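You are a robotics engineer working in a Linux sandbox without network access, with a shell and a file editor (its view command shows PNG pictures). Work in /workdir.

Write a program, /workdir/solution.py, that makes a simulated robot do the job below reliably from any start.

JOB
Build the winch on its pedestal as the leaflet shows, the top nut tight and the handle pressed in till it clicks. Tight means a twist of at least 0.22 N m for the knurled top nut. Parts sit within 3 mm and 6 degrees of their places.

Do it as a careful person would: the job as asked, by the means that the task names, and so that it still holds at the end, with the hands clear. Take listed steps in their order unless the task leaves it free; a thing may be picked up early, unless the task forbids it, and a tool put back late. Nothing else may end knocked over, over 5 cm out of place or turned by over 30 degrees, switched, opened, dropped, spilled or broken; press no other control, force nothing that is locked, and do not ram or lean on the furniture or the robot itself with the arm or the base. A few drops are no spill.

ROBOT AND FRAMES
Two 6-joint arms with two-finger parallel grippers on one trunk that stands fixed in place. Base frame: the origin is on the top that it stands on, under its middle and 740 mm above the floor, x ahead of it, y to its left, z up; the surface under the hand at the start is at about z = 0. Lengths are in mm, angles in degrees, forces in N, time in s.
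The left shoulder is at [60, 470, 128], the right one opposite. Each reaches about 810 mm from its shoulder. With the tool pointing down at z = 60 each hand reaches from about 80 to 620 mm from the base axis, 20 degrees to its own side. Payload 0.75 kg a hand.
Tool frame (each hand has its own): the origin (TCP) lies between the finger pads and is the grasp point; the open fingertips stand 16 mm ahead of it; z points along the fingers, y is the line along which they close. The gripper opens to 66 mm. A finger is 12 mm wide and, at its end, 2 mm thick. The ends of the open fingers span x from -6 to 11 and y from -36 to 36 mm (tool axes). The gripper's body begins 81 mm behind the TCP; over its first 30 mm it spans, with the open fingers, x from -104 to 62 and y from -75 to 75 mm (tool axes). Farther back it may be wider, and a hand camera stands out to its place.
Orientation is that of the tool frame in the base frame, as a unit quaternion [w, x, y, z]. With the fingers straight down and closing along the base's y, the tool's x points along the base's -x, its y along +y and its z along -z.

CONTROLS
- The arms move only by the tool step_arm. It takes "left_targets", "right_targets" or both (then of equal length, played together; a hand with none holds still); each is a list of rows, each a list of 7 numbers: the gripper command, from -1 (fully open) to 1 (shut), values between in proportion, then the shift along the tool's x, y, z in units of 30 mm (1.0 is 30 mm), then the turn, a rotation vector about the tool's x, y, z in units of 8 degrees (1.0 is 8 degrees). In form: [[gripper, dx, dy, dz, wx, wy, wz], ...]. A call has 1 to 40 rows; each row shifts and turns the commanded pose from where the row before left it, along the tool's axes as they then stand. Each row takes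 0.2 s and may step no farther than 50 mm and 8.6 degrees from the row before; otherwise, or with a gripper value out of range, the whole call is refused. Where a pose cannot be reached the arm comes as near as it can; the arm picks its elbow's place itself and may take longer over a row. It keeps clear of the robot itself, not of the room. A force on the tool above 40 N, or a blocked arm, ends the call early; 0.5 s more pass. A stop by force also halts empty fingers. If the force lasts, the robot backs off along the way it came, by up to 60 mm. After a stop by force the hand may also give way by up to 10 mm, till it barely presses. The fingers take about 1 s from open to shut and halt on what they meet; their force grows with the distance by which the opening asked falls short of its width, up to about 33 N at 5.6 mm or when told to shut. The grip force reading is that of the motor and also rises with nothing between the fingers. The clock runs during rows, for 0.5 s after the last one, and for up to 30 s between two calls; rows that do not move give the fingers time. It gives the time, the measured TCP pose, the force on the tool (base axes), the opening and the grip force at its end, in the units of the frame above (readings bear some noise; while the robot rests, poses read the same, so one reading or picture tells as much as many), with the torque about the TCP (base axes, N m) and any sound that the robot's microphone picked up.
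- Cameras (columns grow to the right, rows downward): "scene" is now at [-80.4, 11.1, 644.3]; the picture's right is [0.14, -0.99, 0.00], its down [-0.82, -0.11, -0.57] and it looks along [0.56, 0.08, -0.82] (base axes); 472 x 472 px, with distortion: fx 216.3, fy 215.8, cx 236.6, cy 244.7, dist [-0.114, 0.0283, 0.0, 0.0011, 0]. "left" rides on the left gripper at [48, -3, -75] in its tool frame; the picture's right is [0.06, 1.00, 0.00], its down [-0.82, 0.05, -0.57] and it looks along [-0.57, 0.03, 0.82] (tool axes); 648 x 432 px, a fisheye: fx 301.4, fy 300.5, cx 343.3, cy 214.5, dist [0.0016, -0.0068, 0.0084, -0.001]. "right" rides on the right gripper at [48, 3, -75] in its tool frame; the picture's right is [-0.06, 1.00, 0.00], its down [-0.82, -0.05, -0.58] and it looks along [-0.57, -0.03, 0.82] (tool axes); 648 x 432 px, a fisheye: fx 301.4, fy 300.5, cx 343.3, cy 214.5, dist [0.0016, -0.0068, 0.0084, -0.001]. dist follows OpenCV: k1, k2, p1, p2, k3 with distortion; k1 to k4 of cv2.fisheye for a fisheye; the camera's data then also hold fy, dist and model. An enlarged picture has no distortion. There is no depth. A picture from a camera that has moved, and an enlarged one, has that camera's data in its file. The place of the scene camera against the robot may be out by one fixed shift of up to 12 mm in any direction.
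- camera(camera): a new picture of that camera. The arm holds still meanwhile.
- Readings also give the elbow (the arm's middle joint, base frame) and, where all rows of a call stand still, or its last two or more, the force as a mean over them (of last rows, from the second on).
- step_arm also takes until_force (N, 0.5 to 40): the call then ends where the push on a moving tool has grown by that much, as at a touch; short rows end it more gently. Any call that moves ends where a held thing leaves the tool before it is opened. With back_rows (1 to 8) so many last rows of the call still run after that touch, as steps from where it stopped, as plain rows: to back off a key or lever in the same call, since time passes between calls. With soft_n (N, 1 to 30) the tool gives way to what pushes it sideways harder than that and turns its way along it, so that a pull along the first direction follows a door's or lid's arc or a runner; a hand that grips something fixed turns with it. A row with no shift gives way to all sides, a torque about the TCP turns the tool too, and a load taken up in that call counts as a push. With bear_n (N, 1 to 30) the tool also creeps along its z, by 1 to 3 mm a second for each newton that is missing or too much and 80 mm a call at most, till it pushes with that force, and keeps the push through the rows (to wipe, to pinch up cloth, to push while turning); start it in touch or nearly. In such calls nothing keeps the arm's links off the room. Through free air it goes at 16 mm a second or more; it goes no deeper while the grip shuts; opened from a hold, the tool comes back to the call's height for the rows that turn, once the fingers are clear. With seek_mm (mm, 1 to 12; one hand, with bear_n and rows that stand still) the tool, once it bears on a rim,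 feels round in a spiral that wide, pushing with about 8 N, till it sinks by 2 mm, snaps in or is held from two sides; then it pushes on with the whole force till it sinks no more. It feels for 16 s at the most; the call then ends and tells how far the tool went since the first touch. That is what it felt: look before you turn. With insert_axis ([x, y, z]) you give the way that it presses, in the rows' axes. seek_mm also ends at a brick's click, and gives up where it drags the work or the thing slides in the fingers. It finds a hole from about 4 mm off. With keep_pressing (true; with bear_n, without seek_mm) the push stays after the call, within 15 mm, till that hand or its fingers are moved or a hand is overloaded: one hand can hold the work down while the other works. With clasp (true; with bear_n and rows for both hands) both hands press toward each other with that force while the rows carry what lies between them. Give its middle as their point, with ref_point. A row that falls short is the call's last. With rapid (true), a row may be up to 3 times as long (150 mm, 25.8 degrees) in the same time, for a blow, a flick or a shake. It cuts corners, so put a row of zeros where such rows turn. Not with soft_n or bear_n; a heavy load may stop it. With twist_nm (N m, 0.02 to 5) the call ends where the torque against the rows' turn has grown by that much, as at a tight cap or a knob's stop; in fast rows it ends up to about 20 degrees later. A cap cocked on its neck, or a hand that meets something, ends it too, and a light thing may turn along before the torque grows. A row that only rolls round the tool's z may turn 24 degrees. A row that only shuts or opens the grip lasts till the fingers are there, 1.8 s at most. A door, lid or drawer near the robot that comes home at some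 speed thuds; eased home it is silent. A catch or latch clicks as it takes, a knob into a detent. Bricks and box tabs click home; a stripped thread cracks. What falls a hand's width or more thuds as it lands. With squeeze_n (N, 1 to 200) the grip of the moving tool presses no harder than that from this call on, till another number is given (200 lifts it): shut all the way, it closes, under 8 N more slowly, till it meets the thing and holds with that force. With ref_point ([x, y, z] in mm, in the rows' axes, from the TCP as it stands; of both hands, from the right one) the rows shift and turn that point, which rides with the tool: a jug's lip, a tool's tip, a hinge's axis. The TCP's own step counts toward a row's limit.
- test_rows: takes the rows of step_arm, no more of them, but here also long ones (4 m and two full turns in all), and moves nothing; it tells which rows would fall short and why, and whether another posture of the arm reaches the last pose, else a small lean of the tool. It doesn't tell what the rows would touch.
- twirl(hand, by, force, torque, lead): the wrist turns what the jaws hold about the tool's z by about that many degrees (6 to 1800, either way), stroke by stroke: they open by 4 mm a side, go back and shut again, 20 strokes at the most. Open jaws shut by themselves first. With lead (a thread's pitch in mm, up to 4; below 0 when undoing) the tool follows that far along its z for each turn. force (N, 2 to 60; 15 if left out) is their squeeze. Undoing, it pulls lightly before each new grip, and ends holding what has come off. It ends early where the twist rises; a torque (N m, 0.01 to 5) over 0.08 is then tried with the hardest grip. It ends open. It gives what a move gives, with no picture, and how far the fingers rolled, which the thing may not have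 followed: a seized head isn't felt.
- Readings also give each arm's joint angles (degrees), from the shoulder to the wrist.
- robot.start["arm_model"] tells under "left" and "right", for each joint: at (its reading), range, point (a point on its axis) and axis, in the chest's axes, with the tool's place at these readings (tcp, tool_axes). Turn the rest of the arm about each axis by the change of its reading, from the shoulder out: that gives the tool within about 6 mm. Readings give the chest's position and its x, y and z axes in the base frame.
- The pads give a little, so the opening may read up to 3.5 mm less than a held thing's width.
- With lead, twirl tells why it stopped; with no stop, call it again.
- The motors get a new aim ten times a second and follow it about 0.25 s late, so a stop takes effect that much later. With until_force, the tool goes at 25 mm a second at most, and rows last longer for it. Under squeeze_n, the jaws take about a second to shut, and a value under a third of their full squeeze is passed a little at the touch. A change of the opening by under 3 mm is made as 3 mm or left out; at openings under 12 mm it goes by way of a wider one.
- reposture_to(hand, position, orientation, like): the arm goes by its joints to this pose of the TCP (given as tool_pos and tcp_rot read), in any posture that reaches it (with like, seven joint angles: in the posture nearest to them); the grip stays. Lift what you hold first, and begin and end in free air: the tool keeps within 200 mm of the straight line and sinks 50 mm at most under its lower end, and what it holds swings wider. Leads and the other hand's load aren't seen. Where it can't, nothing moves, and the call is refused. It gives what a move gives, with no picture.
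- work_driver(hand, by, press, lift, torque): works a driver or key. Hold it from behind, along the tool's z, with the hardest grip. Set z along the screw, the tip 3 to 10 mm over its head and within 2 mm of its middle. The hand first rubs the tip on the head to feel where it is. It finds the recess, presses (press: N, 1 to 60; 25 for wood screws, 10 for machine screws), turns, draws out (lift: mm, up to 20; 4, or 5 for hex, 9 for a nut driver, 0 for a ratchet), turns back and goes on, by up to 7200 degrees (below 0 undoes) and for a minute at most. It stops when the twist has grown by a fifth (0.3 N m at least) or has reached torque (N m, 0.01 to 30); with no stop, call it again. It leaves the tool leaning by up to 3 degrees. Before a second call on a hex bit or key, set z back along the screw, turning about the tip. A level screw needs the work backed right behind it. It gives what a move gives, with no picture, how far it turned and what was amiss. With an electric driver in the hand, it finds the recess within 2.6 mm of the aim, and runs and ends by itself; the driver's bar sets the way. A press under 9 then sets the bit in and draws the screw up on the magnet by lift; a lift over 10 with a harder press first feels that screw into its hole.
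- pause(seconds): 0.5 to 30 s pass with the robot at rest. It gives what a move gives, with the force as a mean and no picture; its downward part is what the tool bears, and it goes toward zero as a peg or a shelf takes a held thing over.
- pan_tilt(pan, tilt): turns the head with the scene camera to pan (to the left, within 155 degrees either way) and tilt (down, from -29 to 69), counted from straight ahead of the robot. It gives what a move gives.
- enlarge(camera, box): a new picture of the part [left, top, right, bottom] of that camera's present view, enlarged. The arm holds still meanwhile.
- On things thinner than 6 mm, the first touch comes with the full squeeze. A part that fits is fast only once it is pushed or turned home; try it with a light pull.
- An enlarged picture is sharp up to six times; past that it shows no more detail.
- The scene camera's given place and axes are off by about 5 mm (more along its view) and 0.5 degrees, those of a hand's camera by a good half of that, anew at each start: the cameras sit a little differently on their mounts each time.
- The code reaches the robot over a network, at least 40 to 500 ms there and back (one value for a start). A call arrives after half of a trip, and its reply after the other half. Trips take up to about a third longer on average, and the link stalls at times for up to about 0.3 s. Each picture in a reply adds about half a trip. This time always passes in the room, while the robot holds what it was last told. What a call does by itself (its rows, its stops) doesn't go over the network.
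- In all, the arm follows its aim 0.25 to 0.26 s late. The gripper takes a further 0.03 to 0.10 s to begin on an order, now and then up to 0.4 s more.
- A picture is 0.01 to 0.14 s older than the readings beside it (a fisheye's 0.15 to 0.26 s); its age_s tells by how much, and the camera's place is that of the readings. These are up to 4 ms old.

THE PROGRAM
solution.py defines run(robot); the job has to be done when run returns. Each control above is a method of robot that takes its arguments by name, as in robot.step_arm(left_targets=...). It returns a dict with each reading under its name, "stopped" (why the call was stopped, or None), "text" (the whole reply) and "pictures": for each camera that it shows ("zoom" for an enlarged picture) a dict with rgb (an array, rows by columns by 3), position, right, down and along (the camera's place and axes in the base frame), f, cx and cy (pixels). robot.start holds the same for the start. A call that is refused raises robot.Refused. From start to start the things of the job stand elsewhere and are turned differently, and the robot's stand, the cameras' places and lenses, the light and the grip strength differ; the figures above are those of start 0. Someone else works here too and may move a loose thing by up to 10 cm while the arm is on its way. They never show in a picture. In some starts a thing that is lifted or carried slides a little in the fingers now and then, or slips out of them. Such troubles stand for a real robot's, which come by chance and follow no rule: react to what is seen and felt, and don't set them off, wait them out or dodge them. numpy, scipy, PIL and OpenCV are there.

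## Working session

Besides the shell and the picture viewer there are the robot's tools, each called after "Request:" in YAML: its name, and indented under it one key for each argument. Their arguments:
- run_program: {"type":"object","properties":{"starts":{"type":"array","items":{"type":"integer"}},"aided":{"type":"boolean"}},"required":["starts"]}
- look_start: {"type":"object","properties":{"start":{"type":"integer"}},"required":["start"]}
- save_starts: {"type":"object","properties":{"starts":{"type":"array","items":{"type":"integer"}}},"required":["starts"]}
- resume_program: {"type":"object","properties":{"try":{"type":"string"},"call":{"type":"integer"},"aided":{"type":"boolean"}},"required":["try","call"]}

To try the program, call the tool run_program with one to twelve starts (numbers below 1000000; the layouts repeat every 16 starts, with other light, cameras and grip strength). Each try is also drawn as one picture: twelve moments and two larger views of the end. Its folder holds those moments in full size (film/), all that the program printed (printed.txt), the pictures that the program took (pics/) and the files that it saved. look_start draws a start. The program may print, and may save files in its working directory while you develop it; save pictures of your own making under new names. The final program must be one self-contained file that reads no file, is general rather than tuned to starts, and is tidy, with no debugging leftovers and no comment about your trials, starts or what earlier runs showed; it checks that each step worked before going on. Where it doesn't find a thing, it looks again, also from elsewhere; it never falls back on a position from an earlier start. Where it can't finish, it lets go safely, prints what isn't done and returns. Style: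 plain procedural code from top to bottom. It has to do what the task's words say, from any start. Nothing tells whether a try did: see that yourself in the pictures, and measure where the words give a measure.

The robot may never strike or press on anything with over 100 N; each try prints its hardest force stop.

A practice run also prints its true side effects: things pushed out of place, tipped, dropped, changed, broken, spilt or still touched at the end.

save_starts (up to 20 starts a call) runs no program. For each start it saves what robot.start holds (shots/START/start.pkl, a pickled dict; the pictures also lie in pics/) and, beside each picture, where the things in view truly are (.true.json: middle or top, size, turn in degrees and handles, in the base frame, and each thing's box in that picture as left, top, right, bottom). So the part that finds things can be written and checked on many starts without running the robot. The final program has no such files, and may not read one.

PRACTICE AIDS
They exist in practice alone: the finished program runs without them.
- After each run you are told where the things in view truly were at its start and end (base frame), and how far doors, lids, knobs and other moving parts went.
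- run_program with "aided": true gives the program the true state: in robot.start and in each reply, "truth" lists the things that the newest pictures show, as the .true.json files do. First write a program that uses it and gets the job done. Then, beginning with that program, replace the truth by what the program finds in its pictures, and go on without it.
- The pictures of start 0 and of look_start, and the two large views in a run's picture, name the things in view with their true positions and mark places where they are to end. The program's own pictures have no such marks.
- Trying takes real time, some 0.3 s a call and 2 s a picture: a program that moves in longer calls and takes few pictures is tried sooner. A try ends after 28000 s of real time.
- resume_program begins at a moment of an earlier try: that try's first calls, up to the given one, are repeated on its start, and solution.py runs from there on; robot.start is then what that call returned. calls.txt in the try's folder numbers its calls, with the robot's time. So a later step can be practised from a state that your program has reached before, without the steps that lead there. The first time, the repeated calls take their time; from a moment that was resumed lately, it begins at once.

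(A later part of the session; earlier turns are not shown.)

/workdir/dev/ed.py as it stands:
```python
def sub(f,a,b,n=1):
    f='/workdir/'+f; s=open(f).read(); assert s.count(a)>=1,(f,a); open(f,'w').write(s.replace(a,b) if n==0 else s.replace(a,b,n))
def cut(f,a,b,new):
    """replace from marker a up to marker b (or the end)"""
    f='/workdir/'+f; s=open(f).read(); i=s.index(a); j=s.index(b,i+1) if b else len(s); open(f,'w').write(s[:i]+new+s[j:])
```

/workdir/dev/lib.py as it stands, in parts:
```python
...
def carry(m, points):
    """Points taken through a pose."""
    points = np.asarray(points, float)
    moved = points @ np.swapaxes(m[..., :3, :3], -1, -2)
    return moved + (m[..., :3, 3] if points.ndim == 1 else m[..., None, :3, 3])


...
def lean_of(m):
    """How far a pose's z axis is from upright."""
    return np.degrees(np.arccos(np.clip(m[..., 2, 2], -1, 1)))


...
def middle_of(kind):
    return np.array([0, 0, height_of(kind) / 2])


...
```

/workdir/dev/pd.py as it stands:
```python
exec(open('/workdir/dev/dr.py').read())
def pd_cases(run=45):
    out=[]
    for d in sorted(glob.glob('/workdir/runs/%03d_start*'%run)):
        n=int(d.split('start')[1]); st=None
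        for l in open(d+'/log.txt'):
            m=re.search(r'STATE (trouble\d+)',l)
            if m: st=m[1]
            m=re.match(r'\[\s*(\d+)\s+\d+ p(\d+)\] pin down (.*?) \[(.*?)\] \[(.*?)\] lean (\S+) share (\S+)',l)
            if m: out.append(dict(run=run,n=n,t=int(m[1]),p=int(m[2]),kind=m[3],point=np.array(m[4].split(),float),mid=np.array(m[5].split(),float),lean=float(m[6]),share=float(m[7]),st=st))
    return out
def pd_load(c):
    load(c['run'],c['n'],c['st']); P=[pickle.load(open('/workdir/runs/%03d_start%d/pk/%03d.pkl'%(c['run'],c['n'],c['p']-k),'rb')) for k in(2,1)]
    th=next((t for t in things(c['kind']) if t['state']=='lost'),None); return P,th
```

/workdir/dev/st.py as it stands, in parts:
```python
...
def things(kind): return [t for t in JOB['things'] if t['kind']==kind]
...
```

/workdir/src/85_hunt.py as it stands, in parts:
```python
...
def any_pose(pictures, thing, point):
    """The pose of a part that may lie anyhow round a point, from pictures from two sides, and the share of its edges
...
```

Request:
run_program:
  starts: [33,37,38,39,40,43,45,46]
  aided: true

```text
start 33: the program crashed; ended at 382 s after 167 calls; force stops 0; side effects: none; picture: runs/046_start33/film.png
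truly, at the start (base frame, mm): gear pin middle [287.0, -99.0, 15.0], turned -4.0 degrees; gear middle [435.0, -32.0, 6.0], turned -163.0 degrees; gear pin middle [470.0, 75.0, 15.0], turned 6.0 degrees; gear middle [123.0, -144.0, 6.0], turned -110.0 degrees; pawl middle [481.0, 21.0, 7.0], turned -35.0 degrees; pawl middle [314.0, 170.0, 7.0], turned -18.0 degrees; pawl middle [362.0, -252.0, 7.0], turned 115.0 degrees; pawl middle [507.0, -26.0, 7.0], turned 158.0 degrees; drum washer middle [445.0, -254.0, 15.0], turned -90.0 degrees; roller cage middle [216.0, -61.0, 12.0], turned -11.0 degrees; roller cage middle [542.0, -284.0, 12.0], turned 161.0 degrees; spacer middle [357.0, -87.0, 5.0], turned 86.0 degrees; drum middle [350.0, 270.0, 50.0], turned -14.0 degrees; deep jaw middle [378.0, 467.0, 17.0], turned -54.0 degrees; stripper ring middle [130.0, 343.0, 5.0], turned 147.0 degrees; flat jaw middle [164.0, 25.0, 8.0], turned 94.0 degrees
truly, at the end (base frame, mm): gear pin middle [287.0, -99.0, 15.0], turned -4.0 degrees; gear middle [435.0, -32.0, 6.0], turned -163.0 degrees; gear pin middle [470.0, 75.0, 15.0], turned 6.0 degrees; gear middle [123.0, -144.0, 6.0], turned -110.0 degrees; pawl middle [481.0, 21.0, 7.0], turned -35.0 degrees; pawl middle [314.0, 170.0, 7.0], turned -18.0 degrees; pawl middle [362.0, -252.0, 7.0], turned 115.0 degrees; pawl middle [507.0, -26.0, 7.0], turned 158.0 degrees; drum washer middle [445.0, -254.0, 15.0], turned -90.0 degrees; roller cage middle [216.0, -61.0, 12.0], turned -11.0 degrees; roller cage middle [542.0, -284.0, 12.0], turned 161.0 degrees; spacer middle [357.0, -87.0, 5.0], turned 86.0 degrees; drum middle [350.0, 270.0, 50.0], turned -14.0 degrees; deep jaw middle [378.0, 467.0, 17.0], turned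 -54.0 degrees; stripper ring middle [130.0, 343.0, 5.0], turned 147.0 degrees; flat jaw middle [164.0, 25.0, 8.0], turned 94.0 degrees
Traceback (most recent call last):
  File "solution.py", line 2653, in run
    try: persist(cycle,k)
         ~~~~~~~^^^^^^^^^
  File "solution.py", line 2551, in persist
    hunt()
    ~~~~^^
  File "solution.py", line 2527, in hunt
    if pin_down(thing, point, least - 0.12):
       ~~~~~~~~^^^^^^^^^^^^^^^^^^^^^^^^^^^^
  File "solution.py", line 2480, in pin_down
    at, share = any_pose(pictures, thing, point)
                ~~~~~~~~^^^^^^^^^^^^^^^^^^^^^^^^
  File "solution.py", line 2423, in any_pose
    searches = [(point, cell)] + [(point + (0, 0, 30), 2)] * (cell > 2.5)
                                 ~~~~~~~~~~~~~~~~~~~~~~~~~~^~~~~~~~~~~~~~
TypeError: can't multiply sequence by non-int of type 'numpy.bool'

start 37: the program crashed; ended at 330 s after 184 calls; force stops 0; side effects: none; picture: runs/046_start37/film.png
truly, at the start (base frame, mm): gear pin middle [669.0, -297.0, 15.0], turned 116.0 degrees; gear middle [409.0, -248.0, 6.0], turned -153.0 degrees; gear pin middle [413.0, -167.0, 15.0], turned -117.0 degrees; gear middle [525.0, -53.0, 6.0], turned 93.0 degrees; pawl middle [442.0, -137.0, 7.0], turned -68.0 degrees; pawl middle [479.0, -66.0, 7.0], turned -30.0 degrees; pawl middle [289.0, -141.0, 7.0], turned 142.0 degrees; pawl middle [262.0, -347.0, 7.0], turned -31.0 degrees; drum washer middle [495.0, -304.0, 15.0], turned -90.0 degrees; roller cage middle [154.0, -73.0, 12.0], turned 33.0 degrees; roller cage middle [261.0, -246.0, 12.0], turned -55.0 degrees; spacer middle [574.0, -278.0, 5.0], turned 154.0 degrees; drum middle [363.0, 189.0, 50.0], turned -174.0 degrees; deep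 jaw middle [129.0, 153.0, 17.0], turned -141.0 degrees; stripper ring middle [332.0, 460.0, 5.0], turned 173.0 degrees; flat jaw middle [182.0, 288.0, 8.0], turned 70.0 degrees
truly, at the end (base frame, mm): gear pin middle [669.0, -297.0, 15.0], turned 116.0 degrees; gear middle [409.0, -248.0, 6.0], turned -153.0 degrees; gear pin middle [413.0, -167.0, 15.0], turned -117.0 degrees; gear middle [525.0, -53.0, 6.0], turned 93.0 degrees; pawl middle [442.0, -137.0, 7.0], turned -68.0 degrees; pawl middle [479.0, -66.0, 7.0], turned -30.0 degrees; pawl middle [289.0, -141.0, 7.0], turned 142.0 degrees; pawl middle [262.0, -347.0, 7.0], turned -31.0 degrees; drum washer middle [495.0, -304.0, 15.0], turned -90.0 degrees; roller cage middle [154.0, -73.0, 12.0], turned 33.0 degrees; roller cage middle [261.0, -246.0, 12.0], turned -55.0 degrees; spacer middle [574.0, -278.0, 5.0], turned 154.0 degrees; drum middle [363.0, 189.0, 50.0], turned -174.0 degrees; deep jaw middle [129.0, 153.0, 17.0], turned -141.0 degrees; stripper ring middle [332.0, 460.0, 5.0], turned 173.0 degrees; flat jaw middle [182.0, 288.0, 8.0], turned 70.0 degrees
Traceback (most recent call last):
  File "solution.py", line 2653, in run
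    try: persist(cycle,k)
         ~~~~~~~^^^^^^^^^
  File "solution.py", line 2551, in persist
    hunt()
    ~~~~^^
  File "solution.py", line 2527, in hunt
    if pin_down(thing, point, least - 0.12):
       ~~~~~~~~^^^^^^^^^^^^^^^^^^^^^^^^^^^^
  File "solution.py", line 2480, in pin_down
    at, share = any_pose(pictures, thing, point)
                ~~~~~~~~^^^^^^^^^^^^^^^^^^^^^^^^
  File "solution.py", line 2423, in any_pose
    searches = [(point, cell)] + [(point + (0, 0, 30), 2)] * (cell > 2.5)
                                 ~~~~~~~~~~~~~~~~~~~~~~~~~~^~~~~~~~~~~~~~
TypeError: can't multiply sequence by non-int of type 'numpy.bool'

start 38: the program crashed; ended at 318 s after 165 calls; force stops 0; side effects: none; picture: runs/046_start38/film.png
truly, at the start (base frame, mm): gear pin middle [289.0, -93.0, 15.0], turned 40.0 degrees; gear middle [240.0, -108.0, 6.0], turned 94.0 degrees; gear pin middle [510.0, 130.0, 15.0], turned -6.0 degrees; gear middle [340.0, -93.0, 6.0], turned 117.0 degrees; pawl middle [320.0, -156.0, 7.0], turned 18.0 degrees; pawl middle [282.0, -179.0, 7.0], turned 131.0 degrees; pawl middle [523.0, 15.0, 7.0], turned -71.0 degrees; pawl middle [257.0, -251.0, 7.0], turned 123.0 degrees; drum washer middle [445.0, -254.0, 15.0], turned -90.0 degrees; roller cage middle [406.0, -344.0, 12.0], turned -40.0 degrees; roller cage middle [287.0, -313.0, 12.0], turned 178.0 degrees; spacer middle [539.0, -236.0, 5.0], turned -57.0 degrees; drum middle [306.0, 270.0, 50.0], turned -84.0 degrees; deep jaw middle [286.0, 465.0, 17.0], turned 90.0 degrees; stripper ring middle [146.0, 36.0, 5.0], turned 35.0 degrees; flat jaw middle [110.0, 274.0, 8.0], turned 126.0 degrees
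truly, at the end (base frame, mm): gear pin middle [289.0, -93.0, 15.0], turned 40.0 degrees; gear middle [240.0, -108.0, 6.0], turned 94.0 degrees; gear pin middle [510.0, 130.0, 15.0], turned -6.0 degrees; gear middle [340.0, -93.0, 6.0], turned 117.0 degrees; pawl middle [320.0, -156.0, 7.0], turned 18.0 degrees; pawl middle [282.0, -179.0, 7.0], turned 131.0 degrees; pawl middle [523.0, 15.0, 7.0], turned -71.0 degrees; drum washer middle [445.0, -254.0, 15.0], turned -90.0 degrees; roller cage middle [406.0, -344.0, 12.0], turned -40.0 degrees; roller cage middle [287.0, -313.0, 12.0], turned 178.0 degrees; spacer middle [539.0, -236.0, 5.0], turned -57.0 degrees; drum middle [306.0, 270.0, 50.0], turned -84.0 degrees; deep jaw middle [286.0, 465.0, 17.0], turned 90.0 degrees; stripper ring middle [146.0, 36.0, 5.0], turned 35.0 degrees; flat jaw middle [110.0, 274.0, 8.0], turned 126.0 degrees; feeder arm middle [353.0, -190.0, 5.0], turned -137.0 degrees
Traceback (most recent call last):
  File "solution.py", line 2653, in run
    try: persist(cycle,k)
         ~~~~~~~^^^^^^^^^
  File "solution.py", line 2551, in persist
    hunt()
    ~~~~^^
  File "solution.py", line 2527, in hunt
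    if pin_down(thing, point, least - 0.12):
       ~~~~~~~~^^^^^^^^^^^^^^^^^^^^^^^^^^^^
  File "solution.py", line 2480, in pin_down
    at, share = any_pose(pictures, thing, point)
                ~~~~~~~~^^^^^^^^^^^^^^^^^^^^^^^^
  File "solution.py", line 2423, in any_pose
    searches = [(point, cell)] + [(point + (0, 0, 30), 2)] * (cell > 2.5)
                                 ~~~~~~~~~~~~~~~~~~~~~~~~~~^~~~~~~~~~~~~~
TypeError: can't multiply sequence by non-int of type 'numpy.bool'

start 39: the program crashed; ended at 431 s after 230 calls; force stops 0; side effects: none; picture: runs/046_start39/film.png
truly, at the start (base frame, mm): gear pin middle [156.0, 159.0, 15.0], turned 41.0 degrees; gear middle [450.0, 98.0, 6.0], turned -2.0 degrees; gear pin middle [610.0, -107.0, 15.0], turned -145.0 degrees; gear middle [226.0, -90.0, 6.0], turned -11.0 degrees; pawl middle [225.0, 34.0, 7.0], turned 1.0 degrees; pawl middle [403.0, -213.0, 7.0], turned -146.0 degrees; pawl middle [267.0, 26.0, 7.0], turned -22.0 degrees; pawl middle [311.0, 26.0, 7.0], turned -92.0 degrees; drum washer middle [442.0, -153.0, 15.0], turned -93.0 degrees; roller cage middle [365.0, 13.0, 12.0], turned 90.0 degrees; roller cage middle [174.0, 8.0, 12.0], turned 77.0 degrees; spacer middle [180.0, -280.0, 5.0], turned 28.0 degrees; drum middle [291.0, 387.0, 50.0], turned -74.0 degrees; deep jaw middle [616.0, 508.0, 17.0], turned -87.0 degrees; stripper ring middle [214.0, 258.0, 5.0], turned -62.0 degrees; flat jaw middle [296.0, 568.0, 8.0], turned 94.0 degrees
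truly, at the end (base frame, mm): gear pin middle [156.0, 159.0, 15.0], turned 41.0 degrees; gear middle [450.0, 98.0, 6.0], turned -2.0 degrees; gear pin middle [610.0, -107.0, 15.0], turned -145.0 degrees; gear middle [226.0, -90.0, 6.0], turned -11.0 degrees; pawl middle [225.0, 34.0, 7.0], turned 1.0 degrees; pawl middle [403.0, -213.0, 7.0], turned -146.0 degrees; pawl middle [267.0, 26.0, 7.0], turned -22.0 degrees; pawl middle [311.0, 26.0, 7.0], turned -92.0 degrees; drum washer middle [442.0, -153.0, 15.0], turned -93.0 degrees; roller cage middle [365.0, 13.0, 12.0], turned 90.0 degrees; roller cage middle [174.0, 8.0, 12.0], turned 77.0 degrees; spacer middle [180.0, -280.0, 5.0], turned 28.0 degrees; drum middle [291.0, 387.0, 50.0], turned -74.0 degrees; deep jaw middle [616.0, 508.0, 17.0], turned -87.0 degrees; stripper ring middle [214.0, 258.0, 5.0], turned -62.0 degrees; flat jaw middle [296.0, 568.0, 8.0], turned 94.0 degrees
Traceback (most recent call last):
  File "solution.py", line 2653, in run
    try: persist(cycle,k)
         ~~~~~~~^^^^^^^^^
  File "solution.py", line 2551, in persist
    hunt()
    ~~~~^^
  File "solution.py", line 2527, in hunt
    if pin_down(thing, point, least - 0.12):
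       ~~~~~~~~^^^^^^^^^^^^^^^^^^^^^^^^^^^^
  File "solution.py", line 2480, in pin_down
    at, share = any_pose(pictures, thing, point)
                ~~~~~~~~^^^^^^^^^^^^^^^^^^^^^^^^
  File "solution.py", line 2423, in any_pose
    searches = [(point, cell)] + [(point + (0, 0, 30), 2)] * (cell > 2.5)
                                 ~~~~~~~~~~~~~~~~~~~~~~~~~~^~~~~~~~~~~~~~
TypeError: can't multiply sequence by non-int of type 'numpy.bool'

start 40: the program crashed; ended at 310 s after 172 calls; force stops 0; side effects: none; picture: runs/046_start40/film.png
truly, at the start (base frame, mm): gear pin middle [434.0, -209.0, 15.0], turned 99.0 degrees; gear middle [335.0, -79.0, 6.0], turned -84.0 degrees; gear pin middle [213.0, -59.0, 15.0], turned -95.0 degrees; gear middle [350.0, -320.0, 6.0], turned 149.0 degrees; pawl middle [314.0, -162.0, 7.0], turned -128.0 degrees; pawl middle [391.0, -234.0, 7.0], turned -166.0 degrees; pawl middle [283.0, 116.0, 7.0], turned -44.0 degrees; pawl middle [450.0, -91.0, 7.0], turned -72.0 degrees; drum washer middle [494.0, -186.0, 14.0], turned -91.0 degrees; roller cage middle [221.0, 97.0, 12.0], turned 148.0 degrees; roller cage middle [245.0, -119.0, 12.0], turned 93.0 degrees; spacer middle [147.0, -177.0, 5.0], turned 114.0 degrees; drum middle [386.0, 292.0, 50.0], turned -98.0 degrees; deep jaw middle [294.0, 515.0, 17.0], turned 79.0 degrees; stripper ring middle [253.0, 195.0, 5.0], turned 82.0 degrees; flat jaw middle [94.0, 272.0, 8.0], turned 87.0 degrees
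truly, at the end (base frame, mm): gear pin middle [434.0, -209.0, 15.0], turned 99.0 degrees; gear middle [335.0, -79.0, 6.0], turned -84.0 degrees; gear pin middle [213.0, -59.0, 15.0], turned -95.0 degrees; gear middle [350.0, -320.0, 6.0], turned 149.0 degrees; pawl middle [314.0, -162.0, 7.0], turned -128.0 degrees; pawl middle [391.0, -234.0, 7.0], turned -166.0 degrees; pawl middle [283.0, 116.0, 7.0], turned -44.0 degrees; drum washer middle [494.0, -186.0, 14.0], turned -91.0 degrees; roller cage middle [221.0, 97.0, 12.0], turned 148.0 degrees; roller cage middle [245.0, -119.0, 12.0], turned 93.0 degrees; spacer middle [147.0, -177.0, 5.0], turned 114.0 degrees; drum middle [386.0, 292.0, 50.0], turned -98.0 degrees; deep jaw middle [294.0, 515.0, 17.0], turned 79.0 degrees; stripper ring middle [253.0, 195.0, 5.0], turned 82.0 degrees; flat jaw middle [94.0, 272.0, 8.0], turned 87.0 degrees; feeder arm middle [507.0, -2.0, 13.0], turned 41.0 degrees
Traceback (most recent call last):
  File "solution.py", line 2653, in run
    try: persist(cycle,k)
         ~~~~~~~^^^^^^^^^
  File "solution.py", line 2551, in persist
    hunt()
    ~~~~^^
  File "solution.py", line 2527, in hunt
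    if pin_down(thing, point, least - 0.12):
       ~~~~~~~~^^^^^^^^^^^^^^^^^^^^^^^^^^^^
  File "solution.py", line 2480, in pin_down
    at, share = any_pose(pictures, thing, point)
                ~~~~~~~~^^^^^^^^^^^^^^^^^^^^^^^^
  File "solution.py", line 2423, in any_pose
    searches = [(point, cell)] + [(point + (0, 0, 30), 2)] * (cell > 2.5)
                                 ~~~~~~~~~~~~~~~~~~~~~~~~~~^~~~~~~~~~~~~~
TypeError: can't multiply sequence by non-int of type 'numpy.bool'

start 43: the program crashed; ended at 399 s after 190 calls; force stops 0; side effects: none; picture: runs/046_start43/film.png
truly, at the start (base frame, mm): gear pin middle [594.0, -118.0, 15.0], turned -150.0 degrees; gear middle [355.0, -220.0, 6.0], turned 137.0 degrees; gear pin middle [406.0, -64.0, 15.0], turned -59.0 degrees; gear middle [263.0, -294.0, 6.0], turned -3.0 degrees; pawl middle [231.0, 80.0, 7.0], turned -32.0 degrees; pawl middle [182.0, 296.0, 7.0], turned 172.0 degrees; pawl middle [520.0, -24.0, 7.0], turned 174.0 degrees; pawl middle [240.0, 1.0, 7.0], turned 150.0 degrees; drum washer middle [445.0, -154.0, 15.0], turned -90.0 degrees; roller cage middle [211.0, -137.0, 12.0], turned 18.0 degrees; roller cage middle [79.0, 94.0, 12.0], turned 74.0 degrees; spacer middle [224.0, -64.0, 5.0], turned 78.0 degrees; drum middle [351.0, 353.0, 50.0], turned -94.0 degrees; deep jaw middle [341.0, 576.0, 17.0], turned -44.0 degrees; stripper ring middle [190.0, 219.0, 5.0], turned 150.0 degrees; flat jaw middle [45.0, 238.0, 8.0], turned 116.0 degrees
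truly, at the end (base frame, mm): gear pin middle [594.0, -118.0, 15.0], turned -150.0 degrees; gear middle [355.0, -220.0, 6.0], turned 137.0 degrees; gear pin middle [406.0, -64.0, 15.0], turned -59.0 degrees; gear middle [263.0, -294.0, 6.0], turned -3.0 degrees; pawl middle [231.0, 80.0, 7.0], turned -32.0 degrees; pawl middle [182.0, 296.0, 7.0], turned 172.0 degrees; pawl middle [240.0, 1.0, 7.0], turned 150.0 degrees; drum washer middle [445.0, -154.0, 15.0], turned -90.0 degrees; roller cage middle [211.0, -137.0, 12.0], turned 18.0 degrees; roller cage middle [79.0, 94.0, 12.0], turned 74.0 degrees; spacer middle [224.0, -64.0, 5.0], turned 78.0 degrees; drum middle [351.0, 353.0, 50.0], turned -94.0 degrees; deep jaw middle [341.0, 576.0, 17.0], turned -44.0 degrees; stripper ring middle [190.0, 219.0, 5.0], turned 150.0 degrees; flat jaw middle [45.0, 238.0, 8.0], turned 116.0 degrees; feeder arm middle [137.0, 8.0, 5.0], turned -128.0 degrees
Traceback (most recent call last):
  File "solution.py", line 2653, in run
    try: persist(cycle,k)
         ~~~~~~~^^^^^^^^^
  File "solution.py", line 2551, in persist
    hunt()
    ~~~~^^
  File "solution.py", line 2527, in hunt
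    if pin_down(thing, point, least - 0.12):
       ~~~~~~~~^^^^^^^^^^^^^^^^^^^^^^^^^^^^
  File "solution.py", line 2480, in pin_down
    at, share = any_pose(pictures, thing, point)
                ~~~~~~~~^^^^^^^^^^^^^^^^^^^^^^^^
  File "solution.py", line 2423, in any_pose
    searches = [(point, cell)] + [(point + (0, 0, 30), 2)] * (cell > 2.5)
                                 ~~~~~~~~~~~~~~~~~~~~~~~~~~^~~~~~~~~~~~~~
TypeError: can't multiply sequence by non-int of type 'numpy.bool'

start 45: the program crashed; ended at 290 s after 171 calls; force stops 0; side effects: none; picture: runs/046_start45/film.png
truly, at the start (base frame, mm): gear pin middle [508.0, -152.0, 15.0], turned -169.0 degrees; gear middle [317.0, -79.0, 6.0], turned 126.0 degrees; gear pin middle [440.0, -31.0, 15.0], turned 2.0 degrees; gear middle [216.0, -279.0, 6.0], turned -65.0 degrees; pawl middle [224.0, -232.0, 7.0], turned -37.0 degrees; pawl middle [216.0, -4.0, 7.0], turned -52.0 degrees; pawl middle [145.0, -237.0, 7.0], turned -59.0 degrees; pawl middle [170.0, -332.0, 7.0], turned 167.0 degrees; drum washer middle [443.0, -257.0, 15.0], turned -90.0 degrees; roller cage middle [133.0, -8.0, 12.0], turned -158.0 degrees; roller cage middle [360.0, -305.0, 12.0], turned 170.0 degrees; spacer middle [541.0, -321.0, 5.0], turned 173.0 degrees; drum middle [309.0, 367.0, 50.0], turned 7.0 degrees; deep jaw middle [543.0, 385.0, 17.0], turned -179.0 degrees; stripper ring middle [331.0, 239.0, 5.0], turned 159.0 degrees; flat jaw middle [34.0, 268.0, 8.0], turned 54.0 degrees
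truly, at the end (base frame, mm): gear pin middle [508.0, -152.0, 15.0], turned -169.0 degrees; gear middle [317.0, -79.0, 6.0], turned 126.0 degrees; gear pin middle [440.0, -31.0, 15.0], turned 2.0 degrees; gear middle [216.0, -279.0, 6.0], turned -65.0 degrees; pawl middle [224.0, -232.0, 7.0], turned -37.0 degrees; pawl middle [216.0, -4.0, 7.0], turned -52.0 degrees; pawl middle [145.0, -237.0, 7.0], turned -59.0 degrees; pawl middle [170.0, -332.0, 7.0], turned 167.0 degrees; drum washer middle [443.0, -257.0, 15.0], turned -90.0 degrees; roller cage middle [133.0, -8.0, 12.0], turned -158.0 degrees; roller cage middle [360.0, -305.0, 12.0], turned 170.0 degrees; spacer middle [541.0, -321.0, 5.0], turned 173.0 degrees; drum middle [309.0, 367.0, 50.0], turned 7.0 degrees; deep jaw middle [543.0, 385.0, 17.0], turned -179.0 degrees; stripper ring middle [331.0, 239.0, 5.0], turned 159.0 degrees; flat jaw middle [34.0, 268.0, 8.0], turned 54.0 degrees
Traceback (most recent call last):
  File "solution.py", line 2653, in run
    try: persist(cycle,k)
         ~~~~~~~^^^^^^^^^
  File "solution.py", line 2551, in persist
    hunt()
    ~~~~^^
  File "solution.py", line 2527, in hunt
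    if pin_down(thing, point, least - 0.12):
       ~~~~~~~~^^^^^^^^^^^^^^^^^^^^^^^^^^^^
  File "solution.py", line 2480, in pin_down
    at, share = any_pose(pictures, thing, point)
                ~~~~~~~~^^^^^^^^^^^^^^^^^^^^^^^^
  File "solution.py", line 2423, in any_pose
    searches = [(point, cell)] + [(point + (0, 0, 30), 2)] * (cell > 2.5)
                                 ~~~~~~~~~~~~~~~~~~~~~~~~~~^~~~~~~~~~~~~~
TypeError: can't multiply sequence by non-int of type 'numpy.bool'

start 46: the program crashed; ended at 362 s after 233 calls; force stops 0; side effects: none; picture: runs/046_start46/film.png
truly, at the start (base frame, mm): gear pin middle [501.0, 93.0, 4.0], turned 170.0 degrees; gear middle [527.0, -77.0, 6.0], turned -149.0 degrees; gear pin middle [273.0, -8.0, 15.0], turned -23.0 degrees; gear middle [274.0, -267.0, 6.0], turned 58.0 degrees; pawl middle [284.0, -454.0, 7.0], turned 63.0 degrees; pawl middle [347.0, -167.0, 7.0], turned -90.0 degrees; pawl middle [405.0, -245.0, 7.0], turned 23.0 degrees; pawl middle [115.0, -70.0, 7.0], turned -101.0 degrees; drum washer middle [495.0, -304.0, 15.0], turned -90.0 degrees; roller cage middle [218.0, -39.0, 12.0], turned 169.0 degrees; roller cage middle [363.0, -455.0, 12.0], turned -42.0 degrees; spacer middle [275.0, -135.0, 5.0], turned 104.0 degrees; drum middle [364.0, 193.0, 50.0], turned -80.0 degrees; deep jaw middle [326.0, 346.0, 17.0], turned -84.0 degrees; stripper ring middle [85.0, 175.0, 5.0], turned 173.0 degrees; flat jaw middle [184.0, 338.0, 8.0], turned -104.0 degrees
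truly, at the end (base frame, mm): gear pin middle [501.0, 93.0, 4.0], turned 170.0 degrees; gear middle [527.0, -77.0, 6.0], turned -149.0 degrees; gear pin middle [273.0, -8.0, 15.0], turned -23.0 degrees; gear middle [274.0, -267.0, 6.0], turned 58.0 degrees; pawl middle [284.0, -454.0, 7.0], turned 63.0 degrees; pawl middle [347.0, -167.0, 7.0], turned -90.0 degrees; pawl middle [405.0, -245.0, 7.0], turned 23.0 degrees; drum washer middle [495.0, -304.0, 15.0], turned -90.0 degrees; roller cage middle [218.0, -39.0, 12.0], turned 169.0 degrees; roller cage middle [363.0, -455.0, 12.0], turned -42.0 degrees; spacer middle [275.0, -135.0, 5.0], turned 104.0 degrees; drum middle [364.0, 193.0, 50.0], turned -80.0 degrees; deep jaw middle [326.0, 346.0, 17.0], turned -84.0 degrees; stripper ring middle [85.0, 175.0, 5.0], turned 173.0 degrees; flat jaw middle [184.0, 338.0, 8.0], turned -104.0 degrees; feeder arm middle [171.0, -277.0, 5.0], turned 160.0 degrees
Traceback (most recent call last):
  File "solution.py", line 2653, in run
    try: persist(cycle,k)
         ~~~~~~~^^^^^^^^^
  File "solution.py", line 2551, in persist
    hunt()
    ~~~~^^
  File "solution.py", line 2527, in hunt
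    if pin_down(thing, point, least - 0.12):
       ~~~~~~~~^^^^^^^^^^^^^^^^^^^^^^^^^^^^
  File "solution.py", line 2480, in pin_down
    at, share = any_pose(pictures, thing, point)
                ~~~~~~~~^^^^^^^^^^^^^^^^^^^^^^^^
  File "solution.py", line 2423, in any_pose
    searches = [(point, cell)] + [(point + (0, 0, 30), 2)] * (cell > 2.5)
                                 ~~~~~~~~~~~~~~~~~~~~~~~~~~^~~~~~~~~~~~~~
TypeError: can't multiply sequence by non-int of type 'numpy.bool'
```

```bash
cd /workdir; python - <<'E'
import sys; sys.path.insert(0,'dev')
from ed import *
sub('src/85_hunt.py',"""    searches = [(point, cell)] + [(point + (0, 0, 30), 2)] * (cell > 2.5)
""","""    searches = [(point, cell)] + [(point + (0, 0, 30), 2)] * (kind in ('spindle', 'drum'))
""")
E
grep -n '\] \* \|)\] \*\|\]\[:1 + \|\[6 \*\|\[kind ==' src/*.py | grep -v '#D' | cut -c1-190; python build.py t/drop.py t/m_rec2.py
cat > /tmp/s1.py <<'E'
exec(open('/workdir/dev/pd.py').read())
DBG['draw']=False; lib.note=lambda *a:None
C=pd_cases(45); seen=set()
for c in C:
    if (c['kind']=='spindle' and (c['n'],c['t']) in ((36,2866),(47,2155),(47,2380))) or (c['kind'] not in seen and c['share']>0.6):
        seen.add(c['kind']); P,th=pd_load(c)
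        if th is None: th=things(c['kind'])[0]
        at,sh=any_pose(P,th,c['point']); print(c['n'],c['t'],c['kind'],carry(at,middle_of(c['kind'])).round(),lean_of(at).round(),round(sh,2),'was',c['mid'],c['share'],flush=True)
E
OMP_NUM_THREADS=1 python /tmp/s1.py
```

```text
src/00_head.py:34:ERROR_SPREAD = np.array([3.] * 6 + [12, 12, 5] + [5] * 3 + [1.2] * 3)
src/00_head.py:37:LOOKOUTS = np.array([(x, y) for y, xs in zip((470, 200, -70, -340), [(140, 350, 560), (560, 350, 140)] * 2) for x in xs])
src/00_head.py:41:SEARCH_PATTERN = [(0, 0)] * 2 + [(r * np.cos(a), r * np.sin(a)) for r, n in ((1.3, 6), (2.6, 10))
src/20_arm.py:26:                     s * heading(m[..., 2, :2] * [-1, 1])], -1)
src/20_arm.py:50:    outward = UPPER_ARM[0] * np.cos(lift) + UPPER_ARM[2] * np.sin(lift) + FOREARM * np.sin(lift + bend)
src/20_arm.py:61:    return sag, PLAY[0] + PLAY[1] * abs(sag)
src/20_arm.py:126:    stopped = play(h, spaced(h, aims, pace) + aims[-1:] * wait + [last + sag + bias], **options)
src/20_arm.py:170:    stopped = play(h, spaced(h, [arm['aim'], aim], 0.25) + [aim] * 2 + [rest])
src/20_arm.py:196:        play(h, [arm['aim']] * 2)
src/30_paths.py:45:    forearm = np.stack([elbow[:, :3, 3] * k + wrist[:, :3, 3] * (1 - k) for k in np.linspace(0.15, 1, 6)], 1)
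src/30_paths.py:47:    radii = np.broadcast_to(np.r_[own[:, 3], [42] * 6], centres.shape[:2])
src/40_vision.py:24:            u, v = (u * scale + 2 * k[2] * u * v + k[3] * (r2 + 2 * u * u),
src/40_vision.py:25:                    v * scale + 2 * k[3] * u * v + k[2] * (r2 + 2 * v * v))
src/40_vision.py:26:    return np.stack([picture['f'] * u + picture['cx'], picture.get('fy', picture['f']) * v + picture['cy']], -1)
src/40_vision.py:119:    return spots, along[:, ::-1] * [-1, 1]
src/40_vision.py:135:    across = spots[:, None] + steps[:, None] * normals[:, None]
src/40_vision.py:136:    strip = sum(sample(tones(picture), across + k * normals[:, None, ::-1] * [-1, 1]) for k in (-2, 0, 2)) / 3
src/50_calibrate.py:15:        size = 3 + 2 * int(picture['f'] * arm['eye_doubt'] / 100)
src/50_calibrate.py:55:    rolls = np.linspace(-1, 1, 1 + 2 * int(doubt[5] + 0.5)) * 2 * doubt[5] * (doubt[5] >= 0.5)
src/50_calibrate.py:61:                                      [15] * 3 + [3] * 3, (12, 8, 5, 4, 3))
src/50_calibrate.py:129:    x, share, _, _ = fit_edges(pictures, finger_edges, lambda x, _: nudged(seen, x), np.zeros(6), [4] * 3 + [0.15] * 3,
src/55_pedestal.py:28:                                           [10] * 3 + [1] * 3, (10, 7, 5, 4, 3))
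src/60_parts.py:59:        cut = shape['section'] + [(0, 0)] * (shape['section'][0][0] == 0)
src/60_parts.py:60:        cut += [(cut[-1][0] - 3, 0), (cut[-1][0] - 8, cut[0][1] - 4)] * (kind == 'drum')
src/60_parts.py:66:    steps = points[:, None, :3] + np.clip(np.hstack([nearby, crossing]), nearby[:, :1], 1)[..., None] * ray[:, None]
src/60_parts.py:67:    return shape['body'][np.clip(steps[..., 2] * 10 + 10.5, 0, 1999).astype(int),
src/60_parts.py:110:        facing = (eye - bar[:, :3] - np.outer(eye[0] - bar[:, 0], (0, 0, 0.08)))[:, 1:] * np.repeat(
src/60_parts.py:167:    return np.array(balls + [(x, 0, 4, 5) for x in (30, 42, 53)] * (kind == 'feeder'), float)
src/65_survey.py:13:        total[rows, columns] += layers[..., :3] * layers[..., 3:]
src/65_survey.py:61:        return np.stack([points[points[:, 2] < 80]] * 2, 1)
src/65_survey.py:79:                           for x in (40, 90, 140) for s in (-1, 1)] + [[(-22, 0, 22)] * 3])
src/65_survey.py:91:    inside = [circle(r, z, count=12) for r, z in rings] + [segment((28, 0, 4), (50, 0, 4))] * (kind == 'feeder')
src/65_survey.py:133:    freedom = np.array([1, 1, *[0.7 * (kind == 'handle')] * 3, 60 / np.ptp(marks)])
src/65_survey.py:147:        for size in (12, 8, 6, 4, 4, 3, 3, 2, 2, 1, 0.5)[6 * (np.ptp(marks) < 150):]:
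src/65_survey.py:148:            x, y, z, *angles = size * freedom[:, None] * random.normal(size=(6, 100)) * (np.arange(100) > 0)
src/65_survey.py:190:        for lying in (False, True)[kind == 'spindle':1 + (kind in ('pin', 'spindle'))]:
src/70_plan.py:18:        deepest = (pad[:, 0] * np.sign(lean)).max() - (3 if kind == 'pawl' else radius_of(kind) - 1)
src/80_handle.py:187:        stopped = play(g, [solve_chain(g, shift(0, 0, -depth) @ chain(g, hover)[2])] * 2)
src/80_handle.py:192:    play(g, spaced(g, [arm['aim'], hover], 0.3) + [hover] * 2)
src/80_handle.py:239:    for attempt, aside in enumerate(SEARCH_PATTERN if kind != 'handle' else SEARCH_PATTERN[:1] * 4):
src/80_handle.py:305:            turn_in_thought(thing, off[5] * (kind in ('drum', 'feeder', 'handle')))
src/80_handle.py:366:    for angle in [sign * size for size in range(20, 180, 15) for sign in (1, -1)] * (not places and step['on'] == 'drum'):
src/85_hunt.py:58:        turns = x[3:] * 80 / size_of(thing['kind'])
src/85_hunt.py:89:    searches = [(point, cell)] + [(point + (0, 0, 30), 2)] * (kind in ('spindle', 'drum'))
src/85_hunt.py:128:        merit[norm(points - place, axis=1) < 15 * (name == kind)] *= 0.3
src/90_run.py:47:    JOB['unknown'] = strange_blocks(views) + JOB['unknown'][1:] * missing('leaflet')
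2663 lines
32 673 pawl [ 348. -122.    7.] 0.0 0.6 was [ 347.61 -122.19    7.  ] 0.61
32 904 cage [ 394. -222.   12.] 0.0 0.74 was [ 394.23 -222.12   11.5 ] 0.73
32 2412 feeder [285. -16.   4.] 0.0 0.61 was [284.99 -16.05   4.43] 0.66
32 3170 spindle [181. -13.  11.] 89.0 0.67 was [181.29 -13.19  10.82] 0.66
35 551 pin [519. 126.   4.] 90.0 0.88 was [519.12 125.62   3.83] 0.88
35 873 gear [264. -79.   6.] 0.0 0.79 was [264.39 -78.92   6.  ] 0.78
36 2866 spindle [502.  46.  60.] 0.0 0.68 was [490.63  53.9   59.41] 0.25
41 1571 ring [222. 210.   4.] 0.0 0.81 was [222.34 210.12   4.  ] 0.81
44 1475 spacer [330. 111. 184.] 22.0 0.65 was [329.67 110.88 184.41] 0.65
47 2155 spindle [ 469. -177.   12.] 90.0 0.35 was [ 469.07 -177.02   12.53] 0.33
47 2380 spindle [ 484. -154.   85.] 16.0 0.77 was [ 502.44 -190.04   75.54] 0.29
```

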